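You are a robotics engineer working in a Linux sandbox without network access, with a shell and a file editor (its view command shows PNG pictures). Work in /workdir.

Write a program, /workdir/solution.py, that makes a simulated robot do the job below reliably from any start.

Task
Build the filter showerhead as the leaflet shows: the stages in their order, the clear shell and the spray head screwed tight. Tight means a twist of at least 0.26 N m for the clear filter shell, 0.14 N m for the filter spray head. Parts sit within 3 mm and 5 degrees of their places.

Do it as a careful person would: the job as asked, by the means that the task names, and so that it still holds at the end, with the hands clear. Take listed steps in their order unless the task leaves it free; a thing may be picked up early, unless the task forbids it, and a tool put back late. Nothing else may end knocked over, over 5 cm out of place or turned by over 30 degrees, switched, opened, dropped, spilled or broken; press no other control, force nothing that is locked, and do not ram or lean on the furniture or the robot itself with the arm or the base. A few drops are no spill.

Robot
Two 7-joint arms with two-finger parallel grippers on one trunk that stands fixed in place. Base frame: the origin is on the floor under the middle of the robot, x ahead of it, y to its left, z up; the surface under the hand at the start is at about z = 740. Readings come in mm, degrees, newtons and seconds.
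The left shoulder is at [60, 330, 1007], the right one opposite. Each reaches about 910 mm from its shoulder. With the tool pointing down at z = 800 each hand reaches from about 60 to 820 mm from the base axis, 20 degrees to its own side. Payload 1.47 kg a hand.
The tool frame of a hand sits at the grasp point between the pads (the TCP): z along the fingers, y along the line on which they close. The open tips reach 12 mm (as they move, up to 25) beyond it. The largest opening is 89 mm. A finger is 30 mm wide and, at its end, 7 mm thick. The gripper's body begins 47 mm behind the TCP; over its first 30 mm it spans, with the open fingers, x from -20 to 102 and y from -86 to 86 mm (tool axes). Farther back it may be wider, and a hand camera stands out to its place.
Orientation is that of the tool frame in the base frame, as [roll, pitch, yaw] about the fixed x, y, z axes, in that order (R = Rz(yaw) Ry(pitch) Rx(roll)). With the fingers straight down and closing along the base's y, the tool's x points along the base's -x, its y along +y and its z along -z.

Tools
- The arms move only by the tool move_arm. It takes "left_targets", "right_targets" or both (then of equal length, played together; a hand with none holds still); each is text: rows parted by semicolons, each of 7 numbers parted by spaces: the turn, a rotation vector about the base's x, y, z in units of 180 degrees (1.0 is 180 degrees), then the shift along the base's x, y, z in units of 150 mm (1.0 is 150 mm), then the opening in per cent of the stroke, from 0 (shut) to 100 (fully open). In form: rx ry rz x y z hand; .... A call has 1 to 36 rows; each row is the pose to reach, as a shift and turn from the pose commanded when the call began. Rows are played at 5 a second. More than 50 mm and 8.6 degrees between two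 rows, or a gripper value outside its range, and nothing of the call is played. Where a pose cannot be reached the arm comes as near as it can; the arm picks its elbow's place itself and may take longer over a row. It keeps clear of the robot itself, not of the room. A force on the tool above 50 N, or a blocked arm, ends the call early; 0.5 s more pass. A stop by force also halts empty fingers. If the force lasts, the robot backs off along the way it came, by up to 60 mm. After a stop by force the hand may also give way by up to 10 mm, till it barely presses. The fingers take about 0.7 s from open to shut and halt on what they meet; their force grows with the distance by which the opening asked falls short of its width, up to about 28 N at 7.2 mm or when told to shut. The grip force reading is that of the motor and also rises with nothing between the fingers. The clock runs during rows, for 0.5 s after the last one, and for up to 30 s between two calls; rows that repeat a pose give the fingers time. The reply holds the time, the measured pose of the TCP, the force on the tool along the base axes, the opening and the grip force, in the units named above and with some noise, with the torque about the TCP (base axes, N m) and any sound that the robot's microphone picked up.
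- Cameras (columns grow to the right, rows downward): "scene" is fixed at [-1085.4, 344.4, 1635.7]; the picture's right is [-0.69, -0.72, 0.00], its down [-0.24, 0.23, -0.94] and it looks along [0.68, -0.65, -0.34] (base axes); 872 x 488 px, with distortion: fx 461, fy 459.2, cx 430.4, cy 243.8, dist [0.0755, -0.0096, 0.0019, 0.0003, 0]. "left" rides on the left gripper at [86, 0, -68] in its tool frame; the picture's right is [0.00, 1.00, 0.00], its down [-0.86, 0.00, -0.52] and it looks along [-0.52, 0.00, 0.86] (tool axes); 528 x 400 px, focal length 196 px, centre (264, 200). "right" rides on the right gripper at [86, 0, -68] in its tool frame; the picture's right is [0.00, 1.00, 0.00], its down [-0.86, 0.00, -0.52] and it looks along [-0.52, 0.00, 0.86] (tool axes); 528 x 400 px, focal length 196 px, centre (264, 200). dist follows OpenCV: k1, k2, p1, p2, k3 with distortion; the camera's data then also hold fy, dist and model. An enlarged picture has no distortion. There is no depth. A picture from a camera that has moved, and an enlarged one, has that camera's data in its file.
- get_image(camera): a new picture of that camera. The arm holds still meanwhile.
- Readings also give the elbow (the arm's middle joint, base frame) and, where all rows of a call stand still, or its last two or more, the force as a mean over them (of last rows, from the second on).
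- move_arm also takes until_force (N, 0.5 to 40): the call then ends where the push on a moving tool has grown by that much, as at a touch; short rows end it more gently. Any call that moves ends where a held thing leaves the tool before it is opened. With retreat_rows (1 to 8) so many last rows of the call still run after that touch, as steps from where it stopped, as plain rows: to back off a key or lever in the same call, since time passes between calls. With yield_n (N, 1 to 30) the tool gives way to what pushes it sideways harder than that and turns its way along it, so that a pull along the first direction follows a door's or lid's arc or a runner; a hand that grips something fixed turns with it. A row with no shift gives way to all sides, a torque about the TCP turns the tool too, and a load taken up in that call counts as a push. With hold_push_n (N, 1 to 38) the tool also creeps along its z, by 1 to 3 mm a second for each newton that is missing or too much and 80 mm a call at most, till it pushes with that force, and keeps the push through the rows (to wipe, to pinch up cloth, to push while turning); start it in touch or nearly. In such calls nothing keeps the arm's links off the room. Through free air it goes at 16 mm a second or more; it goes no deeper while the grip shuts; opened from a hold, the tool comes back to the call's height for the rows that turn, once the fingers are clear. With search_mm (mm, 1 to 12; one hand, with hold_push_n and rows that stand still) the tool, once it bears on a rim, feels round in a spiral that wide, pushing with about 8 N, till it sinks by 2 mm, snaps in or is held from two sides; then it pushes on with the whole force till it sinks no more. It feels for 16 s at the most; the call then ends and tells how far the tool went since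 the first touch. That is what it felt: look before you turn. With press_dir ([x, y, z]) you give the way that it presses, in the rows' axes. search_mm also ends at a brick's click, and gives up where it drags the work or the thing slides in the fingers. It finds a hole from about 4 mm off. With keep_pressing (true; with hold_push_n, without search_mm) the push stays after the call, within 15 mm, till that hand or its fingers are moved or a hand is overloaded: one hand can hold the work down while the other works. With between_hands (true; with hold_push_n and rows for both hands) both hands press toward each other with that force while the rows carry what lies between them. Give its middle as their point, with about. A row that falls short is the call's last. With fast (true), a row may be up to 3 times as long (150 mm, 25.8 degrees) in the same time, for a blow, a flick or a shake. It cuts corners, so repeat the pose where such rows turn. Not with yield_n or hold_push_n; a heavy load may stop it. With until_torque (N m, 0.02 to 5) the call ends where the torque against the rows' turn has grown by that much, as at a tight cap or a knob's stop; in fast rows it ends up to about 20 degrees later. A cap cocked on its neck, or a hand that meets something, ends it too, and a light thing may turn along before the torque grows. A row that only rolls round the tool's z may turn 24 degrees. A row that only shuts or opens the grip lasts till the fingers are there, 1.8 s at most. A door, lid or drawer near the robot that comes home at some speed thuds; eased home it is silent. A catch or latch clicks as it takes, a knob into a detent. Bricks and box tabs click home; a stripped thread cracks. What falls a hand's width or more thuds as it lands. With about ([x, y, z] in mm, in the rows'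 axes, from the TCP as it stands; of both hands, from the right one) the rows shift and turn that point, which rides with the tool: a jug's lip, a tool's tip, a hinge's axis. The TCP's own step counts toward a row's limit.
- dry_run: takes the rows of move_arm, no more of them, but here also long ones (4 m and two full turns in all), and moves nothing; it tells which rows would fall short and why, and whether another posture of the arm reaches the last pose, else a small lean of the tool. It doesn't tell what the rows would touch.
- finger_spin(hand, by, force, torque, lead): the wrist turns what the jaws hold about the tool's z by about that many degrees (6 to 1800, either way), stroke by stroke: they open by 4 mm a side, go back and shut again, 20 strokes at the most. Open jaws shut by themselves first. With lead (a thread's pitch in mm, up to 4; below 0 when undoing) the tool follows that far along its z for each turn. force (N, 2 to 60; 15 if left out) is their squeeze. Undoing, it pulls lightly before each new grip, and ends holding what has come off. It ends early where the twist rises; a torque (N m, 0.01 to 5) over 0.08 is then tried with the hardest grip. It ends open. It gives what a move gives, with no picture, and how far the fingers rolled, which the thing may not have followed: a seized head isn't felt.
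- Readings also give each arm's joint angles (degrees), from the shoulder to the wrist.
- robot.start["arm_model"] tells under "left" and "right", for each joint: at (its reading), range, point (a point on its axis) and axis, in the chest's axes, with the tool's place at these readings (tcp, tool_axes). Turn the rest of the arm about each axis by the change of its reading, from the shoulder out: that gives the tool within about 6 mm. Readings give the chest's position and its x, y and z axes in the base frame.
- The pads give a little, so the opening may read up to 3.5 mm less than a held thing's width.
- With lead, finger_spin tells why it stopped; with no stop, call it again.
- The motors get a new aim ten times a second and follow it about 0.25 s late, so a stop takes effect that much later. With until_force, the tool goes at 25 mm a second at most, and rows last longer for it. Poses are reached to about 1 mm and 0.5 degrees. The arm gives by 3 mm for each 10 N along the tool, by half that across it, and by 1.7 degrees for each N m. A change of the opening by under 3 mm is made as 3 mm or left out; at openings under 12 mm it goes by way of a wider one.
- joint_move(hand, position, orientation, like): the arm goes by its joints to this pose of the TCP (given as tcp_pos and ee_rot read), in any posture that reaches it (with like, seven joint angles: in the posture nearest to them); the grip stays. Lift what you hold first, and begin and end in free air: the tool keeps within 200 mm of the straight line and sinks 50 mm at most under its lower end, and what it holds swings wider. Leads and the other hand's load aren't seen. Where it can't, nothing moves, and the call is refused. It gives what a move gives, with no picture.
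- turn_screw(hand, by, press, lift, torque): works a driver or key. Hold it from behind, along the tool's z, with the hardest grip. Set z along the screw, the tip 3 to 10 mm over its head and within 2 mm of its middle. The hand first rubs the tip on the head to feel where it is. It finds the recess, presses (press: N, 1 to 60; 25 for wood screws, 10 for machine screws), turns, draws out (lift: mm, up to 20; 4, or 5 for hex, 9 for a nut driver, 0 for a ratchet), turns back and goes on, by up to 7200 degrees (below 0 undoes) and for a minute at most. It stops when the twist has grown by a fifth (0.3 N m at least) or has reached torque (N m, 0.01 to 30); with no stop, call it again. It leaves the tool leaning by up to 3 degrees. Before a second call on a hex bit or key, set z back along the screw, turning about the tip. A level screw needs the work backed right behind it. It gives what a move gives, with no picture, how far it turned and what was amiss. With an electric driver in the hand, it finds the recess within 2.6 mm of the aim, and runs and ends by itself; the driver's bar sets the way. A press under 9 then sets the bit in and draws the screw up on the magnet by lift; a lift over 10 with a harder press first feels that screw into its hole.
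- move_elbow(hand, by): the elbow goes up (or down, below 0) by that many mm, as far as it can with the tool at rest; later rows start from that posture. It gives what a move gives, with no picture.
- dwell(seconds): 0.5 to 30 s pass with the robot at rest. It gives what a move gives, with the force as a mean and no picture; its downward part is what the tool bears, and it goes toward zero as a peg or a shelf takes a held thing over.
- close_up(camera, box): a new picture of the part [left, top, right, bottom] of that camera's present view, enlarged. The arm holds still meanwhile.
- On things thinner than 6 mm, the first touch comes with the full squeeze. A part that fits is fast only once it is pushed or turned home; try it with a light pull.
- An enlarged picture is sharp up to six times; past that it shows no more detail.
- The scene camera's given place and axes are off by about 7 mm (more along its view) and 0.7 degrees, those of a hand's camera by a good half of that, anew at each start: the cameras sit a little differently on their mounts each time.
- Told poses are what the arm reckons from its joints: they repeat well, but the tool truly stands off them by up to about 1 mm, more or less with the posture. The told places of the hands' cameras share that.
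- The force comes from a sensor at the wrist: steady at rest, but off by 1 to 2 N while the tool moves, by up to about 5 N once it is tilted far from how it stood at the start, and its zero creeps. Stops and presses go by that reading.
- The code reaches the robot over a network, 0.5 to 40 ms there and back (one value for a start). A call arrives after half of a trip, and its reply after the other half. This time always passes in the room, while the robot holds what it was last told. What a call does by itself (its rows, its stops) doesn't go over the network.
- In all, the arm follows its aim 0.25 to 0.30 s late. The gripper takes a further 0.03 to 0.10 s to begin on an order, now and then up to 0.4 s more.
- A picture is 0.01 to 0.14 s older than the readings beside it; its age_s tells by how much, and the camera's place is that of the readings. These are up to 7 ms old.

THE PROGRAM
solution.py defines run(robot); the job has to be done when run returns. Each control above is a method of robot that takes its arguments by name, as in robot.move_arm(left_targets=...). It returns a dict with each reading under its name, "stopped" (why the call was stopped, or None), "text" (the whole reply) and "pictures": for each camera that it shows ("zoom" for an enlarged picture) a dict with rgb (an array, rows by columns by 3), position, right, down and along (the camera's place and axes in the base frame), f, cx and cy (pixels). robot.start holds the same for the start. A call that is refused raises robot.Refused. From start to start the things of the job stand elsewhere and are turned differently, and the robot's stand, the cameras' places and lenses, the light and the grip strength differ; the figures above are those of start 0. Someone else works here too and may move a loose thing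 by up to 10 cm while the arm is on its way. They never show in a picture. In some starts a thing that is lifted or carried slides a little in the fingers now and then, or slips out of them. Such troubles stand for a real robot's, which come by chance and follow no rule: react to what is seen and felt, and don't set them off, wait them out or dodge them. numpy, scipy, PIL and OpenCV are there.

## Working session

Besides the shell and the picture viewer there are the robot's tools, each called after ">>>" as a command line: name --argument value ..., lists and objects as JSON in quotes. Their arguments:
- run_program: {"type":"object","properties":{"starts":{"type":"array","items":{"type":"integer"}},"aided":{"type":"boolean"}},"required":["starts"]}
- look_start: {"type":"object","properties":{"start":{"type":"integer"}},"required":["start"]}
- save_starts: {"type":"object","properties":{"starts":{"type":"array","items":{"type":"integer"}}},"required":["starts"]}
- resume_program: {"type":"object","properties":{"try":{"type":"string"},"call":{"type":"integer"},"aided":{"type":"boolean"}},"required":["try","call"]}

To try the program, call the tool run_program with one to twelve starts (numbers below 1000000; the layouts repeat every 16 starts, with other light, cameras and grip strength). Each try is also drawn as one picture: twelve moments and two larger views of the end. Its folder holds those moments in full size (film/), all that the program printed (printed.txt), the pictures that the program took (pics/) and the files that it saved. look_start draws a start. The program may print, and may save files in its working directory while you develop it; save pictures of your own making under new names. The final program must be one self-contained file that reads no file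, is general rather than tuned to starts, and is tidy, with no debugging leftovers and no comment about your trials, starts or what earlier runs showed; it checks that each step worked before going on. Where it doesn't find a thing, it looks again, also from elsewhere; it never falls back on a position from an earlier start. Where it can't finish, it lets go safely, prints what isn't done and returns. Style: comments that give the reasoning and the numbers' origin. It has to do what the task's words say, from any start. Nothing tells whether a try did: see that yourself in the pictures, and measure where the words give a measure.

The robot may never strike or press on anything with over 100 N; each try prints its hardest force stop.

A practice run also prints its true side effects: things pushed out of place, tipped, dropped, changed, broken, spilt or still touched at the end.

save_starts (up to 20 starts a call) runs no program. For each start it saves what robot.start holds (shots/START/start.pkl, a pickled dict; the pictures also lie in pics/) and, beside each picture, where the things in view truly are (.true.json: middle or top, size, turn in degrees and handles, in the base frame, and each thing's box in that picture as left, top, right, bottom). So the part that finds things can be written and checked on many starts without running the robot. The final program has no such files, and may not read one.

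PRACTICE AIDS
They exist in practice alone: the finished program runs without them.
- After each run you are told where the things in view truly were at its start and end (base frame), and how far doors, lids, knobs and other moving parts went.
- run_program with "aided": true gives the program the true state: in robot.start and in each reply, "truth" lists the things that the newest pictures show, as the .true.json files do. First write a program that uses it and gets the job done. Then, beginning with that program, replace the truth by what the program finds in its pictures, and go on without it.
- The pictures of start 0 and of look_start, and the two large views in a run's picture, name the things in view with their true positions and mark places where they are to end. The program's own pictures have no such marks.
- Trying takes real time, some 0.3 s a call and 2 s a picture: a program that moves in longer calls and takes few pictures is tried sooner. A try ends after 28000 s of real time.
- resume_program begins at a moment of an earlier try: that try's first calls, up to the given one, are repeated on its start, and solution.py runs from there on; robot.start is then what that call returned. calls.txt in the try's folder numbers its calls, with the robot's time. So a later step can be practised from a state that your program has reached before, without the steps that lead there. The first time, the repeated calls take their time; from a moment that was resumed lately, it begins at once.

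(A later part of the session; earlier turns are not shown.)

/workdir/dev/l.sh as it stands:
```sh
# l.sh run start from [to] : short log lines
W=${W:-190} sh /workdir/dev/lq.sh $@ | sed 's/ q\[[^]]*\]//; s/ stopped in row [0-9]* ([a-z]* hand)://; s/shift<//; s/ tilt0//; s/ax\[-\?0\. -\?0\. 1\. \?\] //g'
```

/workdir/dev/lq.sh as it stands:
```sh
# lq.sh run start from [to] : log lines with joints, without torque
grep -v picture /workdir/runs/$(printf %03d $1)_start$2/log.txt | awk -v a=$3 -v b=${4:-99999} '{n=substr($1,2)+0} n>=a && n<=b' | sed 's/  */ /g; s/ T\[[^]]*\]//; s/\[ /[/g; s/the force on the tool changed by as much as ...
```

```bash
cd /workdir/dev; cat src/60_job.py
```

```text
# ------------------------------------------------------------------- the job

TOUCH = 6  # N: well over the 2 N by which the force reading errs while the tool moves
PATIENCE = 40  # steps for one part, counting a failed one thrice; it takes three to five when all goes well


class Job(Bench):
    """The steps of the assembly."""

    def __init__(self, robot):
        super().__init__(robot)
        self.flat = None  # where a flat of the held base's foot faces, in the tool frame
        self.source = None  # where the held part can be laid down, in the board's frame

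    def build(self):
        self.prepare()
        table, effort, troubles, begun = self.table, collections.Counter(), 0, set()
        cramped = [part for part in table.loose if self.cramped(part)]
        while len(table.built) < len(self.parts):
            part = self.parts[len(table.built)]
            effort[part] += 3 if troubles else 1
            if effort[part] > PATIENCE:
                raise Failure(f"the {part.name} can't be put in its place")
            try:
                if troubles == 1 and self.holding() is part and not self.arm.askew:
                    self.survey([])  # the board or a neighbour may have been moved
                elif troubles:
                    self.let_go()
                if effort[part] == 1:
                    for arm in self.arms:
                        arm.missed.clear()
                if part not in begun and effort[part] < PATIENCE / 3:
                    # The work grows tall, so what lies too near to it is moved away while the hand can get at it.
                    cramped = [other for other in cramped if other not in table.built and not self.make_room(other)]
                    begun.add(part)
                self.advance(part)
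                troubles = 0
            except Failure as trouble:
                print(f"Trouble with the {(self.arm.part or part).name}: {trouble}.")
                troubles += 1

    def advance(self, part):
        """Does the next thing that the part needs. It counts as built only once a look shows it seated."""
        table = self.table
        if self.holding():
            return self.insert(part)
        if part in table.loose:
            return self.fetch(part)
        pose = self.seen_on_stack(part)
        if pose and table.seated(part, pose):
            table.built.append(part)
            print(f"The {part.name} is in its place.")
        elif pose and part.thread:
            height = pose.foot[2] - table.seat(part).foot[2]
            self.take_from_above(part, height)
            self.screw(part, height)
        elif pose and part.shape in (SEAL, SCREEN, STAGE):
            self.press(part, pose)
        else:
            self.look_round(part, (pose or table.seat(part).shifted(UP * 10)).at(part.shape.height / 2))
            self.seek(part)
            del table.built[-1:]  # its fall may have knocked the part before it off, so that one is checked again

    def cramped(self, part):
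        """Whether a loose part will be hard to take once the parts before it are built."""
        cost = plan_transfer(self.table.supposing(self.parts[:self.parts.index(part)], {}), self.arms, part).cost
        log('LATER', part.name, round(cost, 0))  #DEV
        return cost >= (CRAMPED if part.tilts[0] else np.inf)  # a lying part needs room to spare, since it may roll

    def make_room(self, part):
        """Tells whether the part is out of the cramp."""
        self.seek(part)
        return not self.cramped(part) or self.move(part)

    def fetch(self, part):
        """Takes a loose part for putting it in; or else moves it, or what is in the way, so that it can be taken."""
        self.seek(part)
        plan = plan_transfer(self.table, self.arms, part)
        if plan.cost < np.inf:
            self.pick(part, plan)
        elif not (self.move(part) or any(map(self.move, in_the_way(self.table, self.arms, part))) or self.push(part)):
            raise Failure("there is no room to take it")

    def move(self, part):
        """Lays a loose part down in a better place or attitude. Tells whether there was one."""
        move = plan_move(self.table, self.arms, part, self.parts[:self.parts.index(part)])
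        if move:
            log('MOVE', part.name, move[1])  #DEV
            self.pick(part, move[0])
            self.source = self.table.board.local(move[1])
            self.let_go()
        return bool(move)

    def push(self, part):
        """Pushes a loose part out of a cramp with the shut fingers. Tells whether there was a way."""
        push = plan_push(self.table, self.arms, part)
        if push:
            plan, by = push
            arm = self.use(plan.arm)
            log('PUSH', part.name, arm.side, round(plan.cost), 'winding', round(arm.winding(plan.hand)), 'slant', round(slant(plan.hand)), by)  #DEV
            arm.gap = plan.gap
            self.travel(arm, plan.hand.shifted(UP * HOVER))
            self.come_down(plan.hand)
            arm.shift(by + unit(by) * RUN_UP, step=3, rest=1, until_force=3 * TOUCH)  # only a jam is to stop it
            arm.shift(-unit(by) * RUN_UP, step=3)
            arm.shift(UP * HOVER, step=10)
            self.table.loose[part] = self.table.loose[part].shifted(by)
        return bool(push)

    def come_down(self, hand):
        """From the hover over this hand straight down to it."""
        self.arm.settle(hand.shifted(UP * (HOVER - 10)))
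        if self.arm.lower(hand.origin[2], TOUCH) > 2:
            raise Failure("the hand met something on its way down")

    def pick(self, part, plan):
        arm, table = self.use(plan.arm), self.table
        log('PLAN', part.name, arm.side, round(plan.cost), 'hold', plan.hold, 'winding', round(arm.winding(plan.hand)), 'gap', plan.gap)  #DEV
        arm.gap = plan.gap
        self.travel(arm, plan.hand.shifted(UP * HOVER))
        pose, view = self.inspect(part)
        hand, relief = aligned(plan.hand, plan.hold, pose), Relief(table, [part] + table.under(part))
        if relief.headroom(hand.world(arm.cloud()), 2) < -1 or arm.strain(hand) == np.inf:
            raise Failure("it doesn't lie as it seemed to")
        if part.shape is BASE:
            self.flat = find_flat(view, pose) @ hand.axes
        self.come_down(hand)
        view = arm.look_at(part.shape, pose).among(table.things(part))
        if view.unhidden(part.shape.cloud(pose)).mean() > 0.7:
            pose = fit(part.shape, [view], pose, (2, 2, 0.3), 0.3)
            log('THERE', pose.foot - table.loose[part].foot, pose, versus(part, pose))  #DEV
            if pose.quality < 0.8 * SURE:
                raise Failure("it is no longer between the fingers")
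            if part.shape is RESTRICTOR and wrong_way_round(view, pose):
                table.loose[part] = pose.reversed(part.shape.height)
                raise Failure("it lies the other way round")
        arm.grip(0)
        held = arm.hand.local(pose)
        arm.part, arm.hold = part, held.shifted(LEFT * (plan.hold.foot - held.foot))  # the fingers centre it
        self.source, arm.askew = table.board.local(table.loose.pop(part)), False
        table.fast.discard(part)
        if self.holding():
            arm.shift(UP * 20, step=5)
        if not self.holding():
            raise Failure("the fingers don't hold it")

    def holding(self):
        """The part that the fingers still hold, if any. The opening may read up to 3.5 mm less than its width."""
        part = self.arm.part
        return part if part and max(part.width - 4.2, part.width / 2) < self.arm.opening < part.width + 2 else None

    def insert(self, part):
        """Carries the held part over the work and lowers it into its place, or onto the start of its thread."""
        arm, table = self.use(self.arm), self.table
        spins = SPINS
        if part.shape is BASE:
            spins = self.misturn(next(hands(arm.hold, table.seat(part)))) + np.arange(0, 360, 60)
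        plan = plan_placing(arm, part, arm.hold, table.seat(part), Relief(table, table.built), part.fall, spins)
        if plan.cost == np.inf:
            raise Failure("there is no room to put it in")
        fall = round(plan.hand.world(arm.hold).foot[2] - table.seat(part).foot[2], 1)
        rest, mouth = part.thread.length if part.thread else fall, table.top() - table.seat(part).foot[2]
        log('PLACING', part.name, round(plan.cost), 'winding', round(arm.winding(plan.hand)), 'fall', round(fall, 1))  #DEV
        self.locate_stack(plan.hand.shifted(UP * (mouth + 20 + part.slide - fall)))

        def hand_at(height):
            hand = aligned(plan.hand, arm.hold, table.seat(part).shifted(UP * height))
            return hand.turned(UP * self.misturn(hand), table.seat(part).foot) if part.shape is BASE else hand

        if part.shape is SEAL:  # it passes the tube with room to spare, but has to meet the boss exactly
            mouth = max(rest, BASE_BOSS.height - part.seat)
        self.travel(arm, hand_at(mouth + 20 + part.slide))
        flat = self.flat
        for attempt in range(12):
            view = self.check_hold()
            if (abs(hand_at(fall).origin - plan.hand.origin) > [7, 7, 3.5]).any():
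                return  # it has slid by more than the plan has to spare, so the next step plans anew
            if part.shape is BASE:  # it may have spun in the grip, but between the fingers its holes show less well
                self.flat = find_flat(view, arm.hand.world(arm.hold)) @ arm.hand.axes if attempt % 3 else flat
            drift = table.drift(view, {part: arm.hand.world(arm.hold)}) if part.shape is SEAL else None
            if drift is not None:
                table.board = table.board.shifted(drift * [1, 1, 0])
            # From the third attempt on, the aims spread round the first like a sunflower's seeds, up to 1.4 mm.
            aside = level(137.5 * attempt) * 0.45 * np.sqrt(max(attempt - 1, 0))
            arm.settle(hand_at(mouth + 3).shifted(aside))
            beyond = 0 if fall else 2  # where the hand has room, it feels for the seat
            short = arm.lower(hand_at(rest - beyond).origin[2], TOUCH, step=3) - beyond
            log('LOWERED', part.name, 'short', round(short, 1), versus(part, arm.hand.world(arm.hold)))  #DEV
            if short <= 2.5:
                break
            arm.shift(UP * (hand_at(mouth + 10).origin[2] - arm.hand.origin[2]), step=8)
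        else:
            raise Failure("it doesn't go in")
        if not rest:
            table.fast.add(part)
        if part.thread and angle(arm.hold.axis, -UP) < 5:
            self.screw(part, part.thread.length)
        else:
            self.release()

    def misturn(self, hand):
        """By how much the hand has to turn for the flats of the base's foot to face the socket's."""
        return wrap(bearing(self.table.board.axes[:, 0]) + 30 - bearing(hand.axes @ self.flat), 60)

    def release(self):
        """Opens the fingers a little and lifts them off the part."""
        arm = self.arm
        top = arm.hand.world(arm.part.shape.cloud(arm.hold))[:, 2].max()
        arm.grip(arm.part.width + RELEASE)
        arm.part = None
        arm.shift(UP * (top + 5 - arm.hand.world(arm.cloud())[:, 2].min()), step=8)

    def press(self, part, pose):
        """Walks a part down with the fingertips, from two sides in turn and in small steps, so that it can't cock."""
        table = self.table
        table.board = table.board.shifted((pose.foot - table.seat(part).foot) * [1, 1, 0])
        seat, (_, arm, _, sides, gap) = table.seat(part), plan_pressing(table, self.by_turn(), part, pose)
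        log('PRESS', arm.side, [round(arm.winding(hand)) for hand in sides])  #DEV
        left, steps, firm = pose.foot[2] - seat.foot[2], [4.5, 4.5], 0
        relief, points = Relief(table, table.built), hand_cloud(round(gap + RELEASE)) + AHEAD * 2
        needed = max(-relief.headroom(sides[0].turned(UP * spin, seat.foot).world(points), 8) for spin in SPINS)
        over = UP * (6 + max(12, left, needed))  # this high, the hand can swing round the tube
        self.use(arm).gap = gap
        if part.shape is SEAL and left > 11.3:  # it may lie off centre, with one side on the boss's top (14 mm)
            self.centre_seal(sides[1], over)
        else:
            self.travel(arm, sides[0].shifted(over))
        for push, side in enumerate([0, 1] * 7):
            hand, other, step = sides[side], left, steps[side]
            arm.gap = gap + 0.4 * max(push - 1, 0) * (left > 9)  # if it doesn't budge, a pad may stand on the boss
            by = arm.sign * (arm.winding(hand) - arm.winding(arm.hand))
            arm.follow([arm.hand.turned(UP * t, seat.foot) for t in np.linspace(0, by, int(abs(by) / 7) + 2)[1:]])
            arm.settle(hand.shifted(over))
            aim, force = other - step if other > 4 else -14, min(4 * step, 36)
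            left = arm.lower(hand.origin[2] + max(aim, 10.5 - step), force, step=2) + max(aim, 10.5 - step)
            if left < 8.5:  # past the boss's edge (10 mm) the pads close in, so that they can't slide off the seal
                arm.grip(gap - 3.2)
                left = arm.lower(hand.origin[2] + aim, force, step=2) + aim
            steps[side] += 1.5 * (left > max(other - 1.5, SEATED))  # the arm gives by 3 mm for each 10 N more
            log('PUSHED', side, 'aim', round(aim, 1), 'left', round(left, 1), np.round(hand.local(arm.hand.origin), 1), arm.opening)  #DEV
            arm.grip(gap + RELEASE)
            arm.shift(hand.origin + over - arm.hand.origin, step=10)
            firm = firm + 1 if aim == -14 and left < SEATED else 0
            if firm == 2:
                table.fast.add(part)
                return
        raise Failure("it doesn't go home")

    def centre_seal(self, hand, over):
        """Pushes the seal's low side in with the pads' edges. hand: the one for pressing that side;
        4.4 mm behind it, the pads just meet a centred seal."""
        arm, back = self.arm, hand.axes[:, 0]
        self.travel(arm, hand.shifted(over + back * 14))
        arm.settle(hand.shifted(over + back * 14))
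        arm.lower(hand.origin[2] + 5, TOUCH, step=3)
        arm.shift(back * (4.4 - 14), step=1.5, rest=1, until_force=TOUCH)
        arm.shift(back * 4)
        arm.shift(over - UP * 5, step=10)
        arm.settle(hand.shifted(over), 1)

    def take_from_above(self, part, height):
        """Grips a part that stands on its thread, with the tool's z along its axis."""
        table, hold = self.table, part.holds[0]
        table.loose[part] = table.seat(part).shifted(UP * height)
        try:
            plan = cheapest(plan_grips(table, self.arms, part, [hold], 0))
            if plan.cost == np.inf:
                raise Failure("there is no room to turn it")
            arm = self.use(plan.arm)
            arm.gap = plan.gap
            self.travel(arm, plan.hand.shifted(UP * HOVER))
            pose = fit(part.shape, [arm.look_at(part.shape, table.loose[part])], table.loose[part], (1, 1, 1), 0.3)
            log('ABOVE', pose.foot - table.loose[part].foot, pose, versus(part, pose))  #DEV
        finally:
            del table.loose[part]
        hand = aligned(plan.hand, hold, Pose(pose.at(part.shape.height / 2) - UP * part.shape.height / 2))
        self.come_down(hand)
        arm.part, arm.hold = part, hold

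    def screw(self, part, height):
        """Turns the part clockwise, stroke by stroke over the wrist's range, and tightens it."""
        arm, thread = self.arm, part.thread
        begin, end = (295, 45) if arm.side == "left" else (-5, 245)  # 55 degrees remain for tightening
        zero, met = arm.torque[2], False
        try:
            while not met:
                if height < -3 or arm.force[2] > 20:
                    raise Failure("its thread doesn't take")
                if arm.gap or arm.sign * (arm.winding(arm.hand) - end) < 8:
                    arm.grip(part.width + 12)
                    start = Frame(arm.hand.origin, tool(arm.sign * begin))
                    arm.roll(arm.sign * (arm.winding(arm.hand) - begin), 22)
                    arm.settle(start, 0.6)
                    zero = arm.torque[2]
                    arm.grip(0)
                # A stop takes effect late, so the last millimetre of the thread is turned slowly.
                before, free = arm.winding(arm.hand), (height - 1) / thread.lead * 360
                by, step = (min(free, abs(before - end)), 12) if free > 10 else (min(140, abs(before - end)), 4)
                met = arm.roll(by, step, thread.lead, until_torque=thread.tight / 2 + 0.01 * step)
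                height -= abs(arm.winding(arm.hand) - before) / 360 * thread.lead
            # Then a degree at a time, reading the twist at rest. The aim lies well over what the task asks,
            # since the reading errs by some 0.03 N m.
            twists = []
            while max(twists, default=0) < 1.8 * thread.tight and len(twists) < 45:
                arm.play([(-UP, 0 * UP)] * 3)
                twists.append(arm.torque[2] - zero)
            log('SCREWED', part.name, 'left', round(height, 2), 'zero', zero, np.array(twists), versus(part, self.table.seat(part)))  #DEV
        finally:
            self.release()
        if max(twists) < thread.tight + 0.06:
            raise Failure("it doesn't get tight")
        print(f"The {part.name} is tightened with {max(twists):.2f} N m.")
        self.table.fast.add(part)

    def let_go(self):
        """Leaves the hand empty; what it still holds is laid down gently."""
        arm, part = self.arm, self.arm.part
        if self.holding():
            pose, hand = plan_laying(self.table, arm, self.table.board.world(self.source))
            over = np.clip(15 - Relief(self.table).headroom(hand.world(arm.cloud()), 2), 20, 100)
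            self.travel(arm, hand.shifted(UP * (over + 5)))
            arm.settle(hand.shifted(UP * over))
            arm.lower(hand.origin[2], TOUCH, step=3)
            self.release()
            self.table.loose[part] = pose
        elif part:
            arm.grip(part.width + 2 * RELEASE)
            arm.part = None
            arm.shift(UP * HOVER, step=10)


def run(robot):
    job = Job(robot)
    try:
        job.build()
        print("The showerhead is built.")
    except Failure as trouble:
        undone = [part.name for part in job.parts if part not in job.table.built] or ["all parts"]
        print(f"Stopped: {trouble}. Not in place: {', '.join(undone)}.")
    try:
        job.let_go()
        job.withdraw()
    except Failure as trouble:
        print(f"The hands may not be clear: {trouble}.")
```

```bash
cd /workdir/dev; cat src/50_plan.py; cat e904.py; cat lib.py; cat k.sh
```

```text
# ------------------------------------------------------------------ planning

class Relief:
    """The height of whatever stands on the table, in cells of a millimetre. Hands come straight
    down onto their work, so a pose is free if the hand lies above the relief."""
    SIZE = 1200
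    MARGINS = {2: 80, 4: 45, 8: 15, 15: 0}  # mm kept from other things: the cost of keeping no more

    def __init__(self, table, close=()):
        """close: the parts that the hand works on. It may come as near to them as to the board."""
        self.corner = table.board.origin[:2] - self.SIZE / 2
        near = np.full((self.SIZE, self.SIZE), table.board.origin[2] + TABLE_TOP, np.float32)
        for x, y, half_x, half_y, top in BLOCKS:
            corners = table.board.world([x, y, top] + np.sign(level(np.arange(45, 360, 90))) * [half_x, half_y, 0])
            cv2.fillConvexPoly(near, np.column_stack(self.cells(corners)[::-1]), corners[0, 2])
        near, others = near - 1.5, np.zeros_like(near)  # fingertips may brush the ground
        clouds = [(near if part in close else others, part.shape.cloud(pose, 1.5) + UP)
                  for part, pose in table.things()]
        if table.leaflet:
            sheet = SHEET_MIDDLE + grid(215, 2, LEFT, SHEET_UP * 0.72)
            clouds.append((others, table.leaflet.world(sheet - AHEAD * 15)))  # its place is known less well
        for heights, points in clouds:
            np.maximum.at(heights, self.cells(points), points[:, 2])
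        near, self.others, self.layers = cv2.dilate(near, disc(1)), cv2.dilate(others, disc(5)), {}
        for margin in self.MARGINS:
            more = margin - max(self.layers, default=0)
            others = cv2.dilate(others, disc(more)) + more
            self.layers[margin] = np.maximum(near, others)

    def cells(self, points):
        return tuple(np.clip(points[:, :2] - self.corner + 0.5, 0, self.SIZE - 1).astype(np.int32).T)

    def headroom(self, points, margin):
        """How far the points may sink and still keep this margin."""
        return (points[:, 2] - self.layers[margin][self.cells(points)]).min()

    def screens(self, point, eye):
        """Whether one of the other things stands in the line of sight."""
        line = np.linspace(point, eye, 50)
        return (line[:, 2] < self.others[self.cells(line)]).any()

    def crowding(self, points):
        """A cost for how near the points are to other things; infinite where they touch."""
        kept = itertools.takewhile(lambda margin: self.headroom(points, margin) > -0.01, self.MARGINS)
        return min((self.MARGINS[margin] for margin in kept), default=np.inf)


Plan = collections.namedtuple("Plan", "cost arm hold hand gap", defaults=[np.inf] + [None] * 4)
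SPINS = np.arange(0, 360, 15)
RELEASE = 8  # mm by which the fingers open to let go
RUN_UP = 8  # mm behind a part at which the fingers come down to push it: twice what its noted place may be off
CRAMPED = 150  # from this cost on, a plan has only a few millimetres or degrees to spare


def cheapest(plans, surcharge=lambda plan: 0):
    """The surcharge is slow to reckon, so it is added only to the plans that can still win."""
    best = Plan()
    for plan in sorted(plans, key=lambda plan: plan.cost):
        if plan.cost < best.cost:
            best = min(best, plan._replace(cost=plan.cost + surcharge(plan)), key=lambda plan: plan.cost)
    return best


def hands(hold, pose, spins=SPINS):
    """The hands in which a part that is held so has this pose, one for each spin about its axis."""
    for spin in spins:
        axes = basis(pose.axis) @ turn(UP * spin) @ basis(hold.axis, LEFT).T
        if axes[2, 2] < 0.05:  # never from below
            yield Frame(pose.foot - axes @ hold.foot, axes)


def aligned(hand, hold, pose):
    """The hand, turned as little as can be and shifted so that the part that it holds has this pose."""
    axes = turn(swing(hand.axes @ hold.axis, pose.axis)) @ hand.axes
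    return Frame(pose.foot - axes @ hold.foot, axes)


def awkwardness(arm, hand):
    """A cost for working there: least with the fingers down, on the arm's own side."""
    return 0.8 * slant(hand) + 0.03 * abs(arm.winding(hand) - 90) + 0.03 * (400 - arm.sign * hand.origin[1])


def strained(plans, lift):
    """The cheapest plan, counting the arm's strain at its hand and lift mm higher."""
    return cheapest(plans, lambda plan: 2 * plan.arm.strain(plan.hand, plan.hand.shifted(UP * lift)))


def plan_placing(arm, part, hold, target, relief, fall, spins=SPINS):
    """The best hand for letting go of the part at the target, or up to fall mm above it where there is no room."""
    cloud, plans = np.r_[hand_cloud(round(part.width)), hand_cloud(round(part.width + RELEASE))], []
    for hand in hands(hold, target, spins):
        points = hand.world(cloud)
        above = max(0, -relief.headroom(points, 2))
        if above <= fall:
            cost = above + relief.crowding(points + UP * above) + awkwardness(arm, hand)
            plans.append(Plan(cost, arm, hold, hand.shifted(UP * above)))
    return strained(plans, 35 - min(relief.headroom(target.foot[None], 2), 0))  # the part comes down over the tube


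def plan_grip(arm, part, hold, pose, relief):
    """The best hand and opening for taking the part in this hold."""
    shut, plans = hand_cloud(round(part.width + 5)), []  # the fingers reach deeper as they close
    for hand in hands(hold, pose):
        cost, gap = min((relief.crowding(hand.world(np.r_[hand_cloud(round(gap)), shut])) + extra, gap)
                        for gap, extra in ((part.width + 18, 0), (part.width + 9, 20)))
        cost += 60 * relief.screens(pose.at(part.shape.height / 2), hand.world(CAMERA.origin))
        plans.append(Plan(cost + awkwardness(arm, hand), arm, hold, hand, gap))
    return strained(plans, HOVER)


def plan_grips(table, arms, part, holds, step):
    """The best grip of each arm on a loose part in each hold; a hold costs step more than the one before it."""
    relief = Relief(table, [part] + table.under(part))
    grips = [plan_grip(arm, part, hold, table.loose[part], relief) for hold in holds for arm in arms]
    return [grip._replace(cost=grip.cost + step * (k // len(arms))) for k, grip in enumerate(grips)]


def plan_carrying(grips, part, target, relief, fall):
    """The best of the grips, counting what it costs to let go of the part at the target."""
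    return cheapest(grips, lambda grip: plan_placing(grip.arm, part, grip.hold, target, relief, fall).cost)


def plan_transfer(table, arms, part):
    """The best grip on a loose part among those in which it can also be put in its place."""
    relief = Relief(table.supposing(table.built, {part: None}), table.built)
    return plan_carrying(plan_grips(table, arms, part, part.holds, 2), part, table.seat(part), relief, part.fall)


def plan_pressing(table, arms, part, pose):
    """A plan with two hands whose fingertips bear on a seated ring. The palm has to pass the tube,
    28 mm off the axis, so each hand bears on one half of the ring only, with the pads' corners."""
    aside = 28
    gap = 2 * np.sqrt((part.shape.radius - 3) ** 2 - (aside - 16) ** 2)
    relief, points = Relief(table, table.built), hand_cloud(round(gap + RELEASE)) + AHEAD * 2  # it may brush the tube
    around, plans = list(hands(hold(0, (-aside, 0, tip(gap)), part.shape.height), table.seat(part))), []
    for arm, change in zip(arms, (0, 30)):  # the arm that has just looked knows the place best
        costs = [strained([Plan(relief.crowding(hand.world(points)), arm, hand=hand)], HOVER).cost
                 + awkwardness(arm, hand) + change for hand in around]
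        # Best are the highest side first, then the opposite one, 12 spins on.
        for i, apart in itertools.product(range(len(around)), range(9, 16)):
            cost = costs[i] + costs[i - apart] + 20 * abs(apart - 12) + 150 * pose.axis @ around[i].axes[:, 0]
            plans.append(Plan(cost, arm, None, [around[i], around[i - apart]], gap))
    if not cheapest(plans).arm:
        raise Failure("there is no room to press it home")
    return cheapest(plans)


def plan_move(table, arms, part, before):
    """For a part that can't go straight onto the parts before it: a grip, and a pose in which to lay it down so
    that it can, or at least rests in a less awkward attitude. None if there is no such move."""
    grips = plan_grips(table, arms, part, part.moving_holds(), 0.4)
    relief = Relief(table.supposing(table.built, {part: None}))
    present = np.argmin(abs(np.array(part.tilts) - angle(table.loose[part].axis, UP)))
    for tilt in part.tilts[:present + 1]:
        moves = [(plan_carrying(grips, part, pose, relief, part.drop), pose) for pose in table.free_places(part, tilt)]
        # Along the base's y, a lying part can be taken again from either end.
        for grip, target in sorted(moves, key=lambda move: move[0].cost + 40 * abs(move[1].axis[0])):
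            later = table.supposing(before, {part: target})
            if grip.cost < np.inf and (tilt != part.tilts[present] or plan_transfer(later, arms, part).cost < CRAMPED):
                return grip, target
    return None


def plan_laying(table, arm, wanted):
    """A pose in which to lay the held part down, if need be another than the wanted one, and the hand for it.
    Where the fingers would meet the ground first, it has to drop the rest: half a pad's length at most."""
    part, relief = arm.part, Relief(table)
    poses = [wanted] + table.free_places(part, angle(wanted.axis, UP))
    for fall, pose in itertools.product((part.drop + 4, 21), poses):
        plan = plan_placing(arm, part, arm.hold, pose, relief, fall)
        if plan.arm:
            return pose, plan.hand
    raise Failure(f"there is no room to lay the {part.name} down")


def in_the_way(table, arms, part):
    """The loose neighbours without which the part could be taken."""
    for other, pose in list(table.loose.items()):
        if other is not part and norm(pose.foot - table.loose[part].foot) < 200:  # the hand's half width and a shell
            without = table.supposing(table.built, {other: None})
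            if plan_transfer(without, arms, part).arm or plan_move(without, arms, part, table.built):
                yield other


def plan_push(table, arms, part):
    """For a part that the fingers can't get round: a plan with the shut fingers RUN_UP behind it,
    and a shift by which they can push it to where it has more room. None if there is no such shift."""
    pose, present, relief = table.loose[part], Relief(table), Relief(table.supposing(table.built, {part: None}))
    middle, cloud, lying = pose.at(part.waist), part.shape.cloud(pose), abs(pose.axis[2]) < 0.7
    ways = bearing(pose.axis) + np.r_[-16:17:8, 164:197:8] if lying else SPINS  # across its axis it would roll away
    shifts = np.concatenate([level(ways) * length for length in (40, 60, 80)])
    on_board = (abs(table.board.local(middle + shifts)[:, :2]) < BLOCKS[0, 2:4] - 30).all(1)  # or it might fall off
    gains = (table.room(part, middle + shifts) - table.room(part, middle[None])) * on_board
    low, high = np.percentile(cloud[:, 2], [0, 100])
    tips = Pose([*middle[:2], 0.8 * low + 0.2 * high])  # pushed this low, it doesn't tip over
    for by in shifts[np.argsort(-gains)[:(gains > 5).sum()]]:
        steps, plans = np.linspace(0 * by, by, 6), []
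        # It may stay in touch with what it lies against, but not run into it.
        if any(relief.headroom(cloud + step, 2) < min(relief.headroom(cloud, 2), 0) - 1 for step in steps):
            continue
        for fingers in by_tips(0, 0, range(-60, 61, 15)):
            for hand in hands(fingers, tips, bearing(by) + np.arange(0, 360, 90)):  # square to the way
                points = hand.world(hand_cloud(0))
                back = unit(by) * ((cloud @ unit(by)).min() - (points[points[:, 2] < high] @ unit(by)).max())
                start = hand.shifted(back - unit(by) * RUN_UP)
                if present.headroom(start.world(hand_cloud(0)), 2) > 0:
                    cost = relief.crowding((points + back + steps[:, None]).reshape(-1, 3))
                    plans += [Plan(cost + awkwardness(arm, start), arm, None, start, 0) for arm in arms]
        plan = strained(plans, HOVER)
        if plan.arm:
            return plan, by
    return None


_r0 = Job.__init__
def _r1(s, robot):
    _r0(s, robot); s.table.loose.pop(s.parts[3], None); s.arm = s.arms[1]; DEV['n'] = 199
Job.__init__ = _r1
import pickle,json,glob,os,sys
_src=''.join(''.join(l for l in open(f) if 'trace(' not in l) for f in sorted(glob.glob('/workdir/dev/src/[1-8]*.py')))
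open('/workdir/dev/_all.py','w').write(_src+'\nlog=print\nversus=lambda *a:""\n')
from _all import *
from util import load,proj,ortho
np.set_printoptions(suppress=True, precision=2, linewidth=200)
class Fake:
    def __init__(s,n): s.start=pickle.load(open(f'/workdir/shots/{n}/start.pkl','rb'))
def truth(n):
    T={}
    for m,c in [(m,c) for m in (n%16+16,n%16,n) for c in ('scene','left','right')]:
        for t in json.load(open(f'/workdir/shots/{m}/pics/000_{c}.true.json'))['things']:
            k=t['name'].split(); k=k[0] if k[-1]=='stage' else k[-1]
            if k=='board' and t['centre'][2]<700: continue
            if k=='screen': T.setdefault('screens',{})[t['centre'][1]>-40]=t
            else: T[k]=t
    for i,(c,t) in enumerate(sorted(T.pop('screens').items(),key=lambda q:-q[0])): T[f'screen{i}']=t
    return T
class _A: pass
def views(run,start="*"):
    """the pictures that the program took in this run, in order"""
    d=glob.glob(f'/workdir/runs/{run:03d}_start{start}')[0]
    V=pickle.load(open(d+'/views.pkl','rb'))
    fs=sorted([f for f in glob.glob(d+'/pics/*.png')],key=lambda f:int(os.path.basename(f).split('_')[0]))[-len(V):]
    out=[]
    for f,v in zip(fs,V):
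        a=_A(); a.hand=Frame(*v['hand'][:2]); a.opening=v['hand'][2]; a.offset=v.get('offset',np.zeros(3)); a.mount_error=v['mount']; a.side=v['side']; a.brown=v.get('brown')
        w=View(load(f),a); w.file=f; w.n=v['n']; w.side=v['side']; w.info=v; out.append(w)
    return out
def draw(v,items=(),s=2,label=None):
    im=cv2.resize(v.rgb[:,:,::-1].astype(np.uint8),None,fx=s,fy=s,interpolation=cv2.INTER_CUBIC)
    for shape,pose in items:
        p=shape.outline(pose,v.eye,2)[0] if shape is not None else pose
        for q,ok in zip(v.project(p),v.shows(p)):
            cv2.circle(im,tuple(np.round((q*s-.5)*8).astype(int).tolist()),6,(0,255,0) if ok else (0,0,255),-1,cv2.LINE_AA,3)
    cv2.putText(im,label or f'#{v.n} '+os.path.basename(v.file),(3,14),0,.5,(0,255,255),1)
    return im
def mont(ims,cols,f='a.png'):
    ims=[cv2.resize(i,ims[0].shape[1::-1]) for i in ims]
    while len(ims)%cols: ims.append(ims[0]*0)
    cv2.imwrite('/workdir/dev/'+f,np.vstack([np.hstack(ims[r:r+cols]) for r in range(0,len(ims),cols)]))
LEAF={0:(853,-19,-82),1:(754,7,-97),3:(820,10,-102),4:(899,-7,-94),5:(732,-96,-92),6:(749,-10,-93),7:(850,-3,-94),8:(719,-95,-98),9:(844,-38,-96),10:(822,73,-91),11:(751,8,-91),12:(893,-152,-89),13:(682,-2,-92),14:(812,-107,-82),15:(695,13,-84)}
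def data(n): return views(35 if n<4 else 36,n)
def cdata(n):
    V=data(n); M=pickle.load(open('/workdir/dev/mounts.pkl','rb'))
    for v in V: v.remount(M[n,v.side])
    return V
K=kit(['cotton','copper','carbon','mineral']); KN={p.name:p for p in K}
def table_of(v):
    i=v.info; t=Table(Frame(*i['board'])); t.leaflet=Frame(*i['leaflet']); t.built=K[:i['built']]; t.loose={KN[k]:Pose(*p) for k,p in i['loose'].items()}; return t
# k.sh run start from [to] : key lines
W=${W:-170} sh /workdir/dev/l.sh $@ | grep -E "${G:-ROUND|PLAN|PLACING|MOVE|INSPECT|THERE|HOLD|LOWERED|STACK|PRESS|SCREWED|PRINT|CRASH|CHAOS}" | sed 's/ | .*//; s/ yaw.*//'
```

```bash
cd /workdir/dev; ls ../runs | tail -8; sh l.sh 105 904 190 330 | cut -c1-260 | head -120
```

```text
103_start910
103_start911
103_start912
103_start913
103_start914
103_start915
104_start904
105_start904
#227 _resumed<_r1 l t370 p[330.4 430.4 1068.4] w60 F[0.1 0.1 0.5] op88.8 g0.2
#227 _resumed<_r1 r t370 p[380.5 -157.9 947.1] w109 F[0.2 0.2 -0.7] op61.2 g0.0
#200 follow<travel<vantage<seen_on_stack r t372 p[443.3 28.6 927. ] w109 tilt15 F[0.3 0.4 -1.7] op61.2 g0.0
#201 STACK cotton stage [0.21 0.88 0.77] [420.1 -38.9 797.4] ax[0.01 0.01 1. ] q0.39 ERR[59.2 178.1 40.4] true tilt 25 yaw 170.0 True
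#202 follow<travel<vantage<seen_on_stack r t378 p[409.6 -71.4 928.4] w241 tilt15 F[0.3 0.4 -0.5] op61.2 g0.0
#203 follow<travel<vantage<seen_on_stack r t380 p[396.6 -107.9 926.7] w289 tilt15 F[-0.3 1. -0.9] op61.2 g0.0
#204 LOCATE [-0.92 -1.1 0.23] [419.1 -41.4 748.8] ax[-0. 0.01 1. ] q0.53 ERR[-0. -1. 0.8] true tilt 0 yaw -90.0
#204 STACK cotton stage [0.28 0.07 2.72] [419.3 -40.9 799.3] ax[-0.01 -0.02 1. ] q0.42 ERR[58.2 176. 42.3] true tilt 25 yaw 170.0 True
#205 follow<travel<vantage<seen_on_stack r t384 p[487.9 -63.7 928.8] w199 tilt15 F[-0.2 0. -1. ] op61.2 g0.1
#206 LOCATE [0.61 1.05 -0.2 ] [419.4 -39.5 748.4] ax[0. -0.01 1. ] q0.59 ERR[0.6 0.2 0.4] true tilt 0 yaw -90.0
#206 STACK cotton stage [0.93 0.03 0.21] [420.5 -39.8 796.8] ax[0.01 0.01 1. ] q0.35 ERR[59.6 177.2 39.8] true tilt 25 yaw 170.0 True
#207 follow<travel<vantage<look_round r t390 p[392. -48.1 988.7] w69 tilt5 F[0.3 0.5 -1.4] op61.2 g0.0
#208 follow<travel<vantage<look_round r t393 p[340.3 -40.5 1020.5] w0 F[0.3 0.6 -1.2] op61.2 g0.0
#210 follow<travel<vantage<look_round r t396 p[406.1 37.4 1020.6] w80 F[0.1 0.4 -1.2] op61.2 g0.2
#212 follow<travel<vantage<look_round r t400 p[493.2 -12.8 1020.7] w160 F[0.4 0.2 -1. ] op61.2 g0.0
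#213 free [420.2 -32.3 777.3] ax[0. -0.44 0.9 ] q0.57 [415. -43.7 779.9] ax[0.62 0.15 0.77] q0.55 [416. -33.8 781.5] ax[0.46 -0.44 0.77] q0.53 [425.4 -41.6 777.3] ax[-0.42 0.11 0.9 ] q0.00 [
#213 ROUND cotton stage [423.2 -39. 779.4] ax[-0.14 -0.02 0.99] q0.66 ERR[61.2 177.9 22.4] true tilt 25 yaw 170.0
#213 like 0.84 speckle 0.137
#214 follow<travel<overlook<survey r t406 p[394. -334.9 1089.2] w90 tilt28 F[-0.5 1.3 0.2] op61.2 g0.1
#215 follow<travel<overlook<survey l t408 p[395.2 255.8 1088.7] w90 tilt28 F[0.2 1.1 0.5] op88.8 g0.0
#217 frame [394.59 -39.79 748.61] -0.17 72 0.96
#217 still copper stage 0.94 1.3
#217 still carbon stage 0.72 1.3
#217 still mineral stage 0.94 1.3
#217 still upper screen 0.97 1.8
#217 still shell 0.7 4.1
#217 still shell 0.8 2.9
#217 still restrictor 0.89 2.6
#217 still spray head 0.79 2.9
#218 follow<travel<park<use l t411 p[329.5 429.2 1068.6] w60 F[0.3 0.1 0.4] op88.8 g0.0
#219 follow<travel<vantage<look_round r t415 p[341. -39.2 1011.5] w0 F[0. 0.2 -1.2] op61.2 g0.0
#221 follow<travel<vantage<look_round r t419 p[405.1 36.9 1011.2] w80 F[0.3 0.7 -0.8] op61.2 g0.0
#223 follow<travel<vantage<look_round r t423 p[493.5 -12.5 1012. ] w160 F[0.3 0.3 -0.7] op61.2 g0.0
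#224 free [422.9 -27. 771.2] ax[-0.32 -0.66 0.68] q0.50 [420. -25.4 767.6] ax[-0.03 -0.72 0.69] q0.57 [408.7 -48.8 768.1] ax[0.78 0.28 0.56] q0.00 [417.6 -25.7 768.3] ax[0.1 -0.71 0.7 ] q0.5
#224 ROUND lower screen [416.3 -30.1 769.6] ax[0.14 -0.44 0.89] q0.85 ERR[-3.4 8. -22.7] true tilt 0 yaw -113.0
#224 like 0.0 speckle 0.094
#224 like 0.0 speckle 0.159
#224 like 0.0 speckle 0.094
#225 follow<travel<overlook<survey r t428 p[393.6 -335.3 1089.1] w90 tilt28 F[0. 1. -0.1] op61.2 g0.1
#226 follow<travel<overlook<survey l t431 p[395.4 255. 1088.5] w90 tilt28 F[-0.1 0.6 0.4] op88.8 g0.1
#228 frame [394.59 -39.79 748.61] -0.0 72 0.97
#228 still copper stage 0.95 1.3
#228 still carbon stage 0.73 1.3
#228 still mineral stage 0.92 1.3
#228 still upper screen 0.99 1.3
#228 still shell 0.71 2.9
#228 still restrictor 0.87 1.3
#228 still spray head 0.79 1.3
#229 candidate lower screen [308.4 174.4 756.6] q0.32 -> [309.5 175.4 756.2] q0.74 ERR[0.5 0.4 0.2] true tilt 0 yaw -90.0
#229 like 0.97 speckle 0.47
#230 follow<travel<vantage<seen_on_stack r t435 p[435.5 -5.1 919.2] w115 F[0. 0.5 -0.9] op61.2 g0.2
#231 LOCATE [0.46 0.05 0.47] [420. -39.9 749.1] q0.88 ERR[1.1 0.2 1.1] true tilt 0 yaw -90.0
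#231 STACK seal [0.46 0.05 6.14] [420. -39.8 784.8] ax[0.08 0.21 0.97] q0.45 ERR[0.2 -0.4 6.8] true tilt 0 yaw -12.0
#232 follow<travel<vantage<seen_on_stack r t438 p[457.2 -39.4 919.3] w180 F[0.5 0.2 -1. ] op61.2 g0.1
#233 LOCATE [0.46 0.05 0.47] [420. -39.9 749.1] q0.88 ERR[1.1 0.2 1.1] true tilt 0 yaw -90.0
#233 LOCATE [-0.18 0.25 0.24] [419.3 -39.6 748.9] q0.82 ERR[0.4 0.4 0.9] true tilt 0 yaw -90.0
#233 STACK seal [0.14 0.15 1.52] [419.7 -39.7 780.1] ax[0.02 0.03 1. ] q1.00 ERR[-0.2 -0.7 2.2] true tilt 0 yaw -12.0
#233 PRINT The seal is in its place.
#234 follow<travel<overlook<survey r t443 p[393.4 -334.9 1089. ] w90 tilt28 F[0.4 1.1 0.1] op61.2 g0.1
#235 follow<travel<overlook<survey l t444 p[395.4 255.1 1088.9] w90 tilt28 F[0.1 0.6 0.4] op88.8 g0.1
#237 frame [394.59 -39.87 748.61] -0.0 72 0.99
#237 still copper stage 0.94 0.0
#237 still carbon stage 0.71 2.6
#237 still mineral stage 0.94 0.0
#237 still upper screen 0.99 0.0
#237 still shell 0.7 2.9
#237 still restrictor 0.9 0.0
#237 still spray head 0.78 1.3
#237 still lower screen 0.99 0.0
#238 follow<travel<park<use r t448 p[330.2 -429.7 1069. ] w60 F[0.7 0.2 -0.6] op61.2 g0.1
#239 swing_to<park<use<pick r t450 p[330.2 -430. 1068.6] w60 F[0.5 0.3 -0.9] op61.2 g0.0
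#239 PLAN lower screen left 195 hold [-6.8 0. 23.2] ax[0.26 0. -0.97] q0.00 winding 240 gap 62.7
#240 follow<travel<pick<fetch l t456 p[320.9 186.6 883.1] w220 tilt17 F[0.2 0.2 0.6] op62.8 g0.0
#241 follow<travel<pick<fetch l t457 p[309.8 176. 849.8] w240 tilt15 F[-0.1 0.3 0.4] op62.8 g0.1
#242 INSPECT lower screen [309.5 175.4 756.2] q0.74 -> [309.5 175.4 756. ] q0.82 ERR[0.5 0.4 -0. ] true tilt 0 yaw -90.0
#243 follow<settle<come_down<pick l t458 p[310.1 176. 840.6] w240 tilt15 F[0.1 0.2 0.8] op62.8 g0.0
#244 settle<come_down<pick<fetch l t459 p[309.5 175.4 840.3] w240 tilt15 F[0.2 0.1 0.4] op62.8 g0.1
#245 settle<come_down<pick<fetch l t461 p[309.5 175.7 840.2] w240 tilt15 F[0. 0.3 0.5] op62.8 g0.1
#246 lower<come_down<pick l t464 p[309.6 176.1 780.5] w240 tilt15 F[0.1 0.3 0.8] op62.8 g0.0
#248 grip<pick<fetch l t466 p[309.5 176.2 780.6] w240 tilt15 F[0.1 0.4 0.8] op43.2 g28.1
#249 pick<fetch<advance l t467 p[309.8 176.5 800.3] w240 tilt15 F[0. 0.4 0.4] op43.2 g27.9
#249 PLACING lower screen 80 winding 195 fall 6.8
#250 follow<travel<vantage<locate_stack l t470 p[380.1 -39.8 915.1] w195 tilt15 F[0.3 0.2 0.7] op43.2 g28.1
#251 LOCATE [0.19 0.34 0.32] [419.7 -39.3 748.9] q0.81 ERR[0.8 0.5 0.9] true tilt 0 yaw -90.0
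#252 follow<travel<insert<advance l t472 p[420.1 -39.9 915.1] w195 tilt15 F[-0.4 0.1 0.4] op43.2 g28.0
#253 HOLD lower screen [419.5 -40. 890.5] q0.82 -> [419.3 -40. 890.6] ax[0.01 -0. 1. ] q0.94 ERR[0.4 0. 0.6] true tilt 1 yaw -136.0 | [419.3 -40. 890.6] ax[0.01 -0. 1. ] q0.94
#254 follow<settle<insert<advance l t473 p[420.8 -38.9 897.6] w195 tilt15 F[0.2 0.4 0.7] op43.2 g28.5
#255 settle<insert<advance<build l t475 p[420.4 -39.4 897.9] w195 tilt16 F[0. 0.4 0.6] op43.2 g27.6
#256 settle<insert<advance<build l t476 p[420.3 -39.3 898.8] w195 tilt16 F[0.3 0.5 0.5] op43.2 g28.2
#257 settle<insert<advance<build l t477 p[420.3 -39.4 898.8] w195 tilt15 F[0.1 0.4 0.5] op43.2 g28.1
#258 settle<insert<advance<build l t479 p[420.7 -39.3 898.4] w195 tilt16 F[0.1 0.2 0.6] op43.2 g27.4
#259 lower<insert<advance l t485 p[420.6 -39.8 822.9] w195 tilt16 F[0.1 0.3 0.7] op43.2 g27.7
#259 LOWERED lower screen short -1.0 ERR[0. 0.2 -0.6] true tilt 1 yaw -136.0
#260 grip<release<insert l t486 p[420.6 -39.9 822.9] w195 tilt16 F[0.2 0.3 0.7] op53.2 g0.1
#261 release<insert<advance l t487 p[420.1 -39.7 833.6] w195 tilt16 F[0.1 0.3 0.7] op53.2 g0.1
#262 follow<travel<park<use l t492 p[362.1 266.5 1014.8] w107 tilt6 F[0.2 0.1 0.5] op53.2 g0.1
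#263 follow<travel<park<use l t494 p[329.9 429.2 1068.2] w60 F[0. 0.2 0.4] op53.2 g0.0
#264 follow<travel<vantage<look_round r t497 p[340.7 -39.7 1011.3] w0 F[0.2 0.1 -0.8] op61.2 g0.1
#266 follow<travel<vantage<look_round r t501 p[405.7 37.1 1012.4] w80 F[0.1 0.3 -0.9] op61.2 g0.0
#268 follow<travel<vantage<look_round r t505 p[494.2 -11.5 1011.5] w160 F[0.2 0.1 -0.4] op61.2 g0.1
#269 free [423. -27.5 766.4] ax[-0.18 -0.63 0.76] q0.00 [410.5 -43.5 767.4] ax[0.42 0.11 0.9 ] q0.00 [405.9 -48.4 771.2] ax[0.71 0.46 0.53] q0.51 [415.5 -54.2 774.7] ax[-0.28 -0.95 -0.12] q0
#269 ROUND lower screen [405.9 -48.4 771.2] ax[0.71 0.46 0.53] q0.51 ERR[-12.7 -8.5 -21.7] true tilt 0 yaw -113.0
#269 like 0.53 speckle 0.194
#270 follow<travel<overlook<survey r t510 p[393.9 -334.6 1088.5] w90 tilt28 F[0.3 0.9 0.7] op61.2 g0.0
#271 follow<travel<overlook<survey l t512 p[395.3 255.5 1089. ] w90 tilt28 F[0. 0.5 0.5] op53.2 g0.0
#273 frame [394.77 -39.53 748.61] -0.0 72 0.99
#273 still copper stage 0.73 1.3
#273 still carbon stage 0.72 1.3
#273 still mineral stage 0.93 0.0
#273 still shell 0.71 2.9
#273 still restrictor 0.9 1.3
#273 still spray head 0.79 2.6
#274 candidate lower screen [358.5 -214.9 748.6] q0.40 -> [358.9 -214.6 748.6] q0.30 ERR[-61.1 -175.6 -43.4] true tilt 0 yaw -113.0
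#275 candidate lower screen [148.1 -363.2 740.6] q0.37 -> [140.9 -363.1 740.6] q0.16 ERR[-279.1 -323.1 -55.4] true tilt 0 yaw -138.0
#276 candidate upper screen [358.5 -214.9 748.6] q0.40 -> [358.9 -214.6 748.7] q0.31 ERR[-61.1 -175.6 -43.3] true tilt 0 yaw -113.0
#277 candidate upper screen [148.1 -363.2 740.6] q0.37 -> [140.6 -364.4 740.6] q0.19 ERR[-279.4 -324.4 -55.4] true tilt 0 yaw -138.0
#278 follow<travel<park<use l t516 p[329.4 430.3 1068.4] w60 F[0.5 0.1 0.7] op53.2 g0.0
#279 follow<travel<vantage<look_round r t520 p[341.2 -39.8 998.9] w0 F[0.6 -0.2 -0.3] op61.2 g0.0
#281 follow<travel<vantage<look_round r t524 p[405.4 37.7 996.8] w80 F[0.2 0. -0.8] op61.2 g0.1
#283 follow<travel<vantage<look_round r t528 p[493.9 -12.6 998. ] w160 F[0.5 0.4 -1.1] op61.2 g0.1
```

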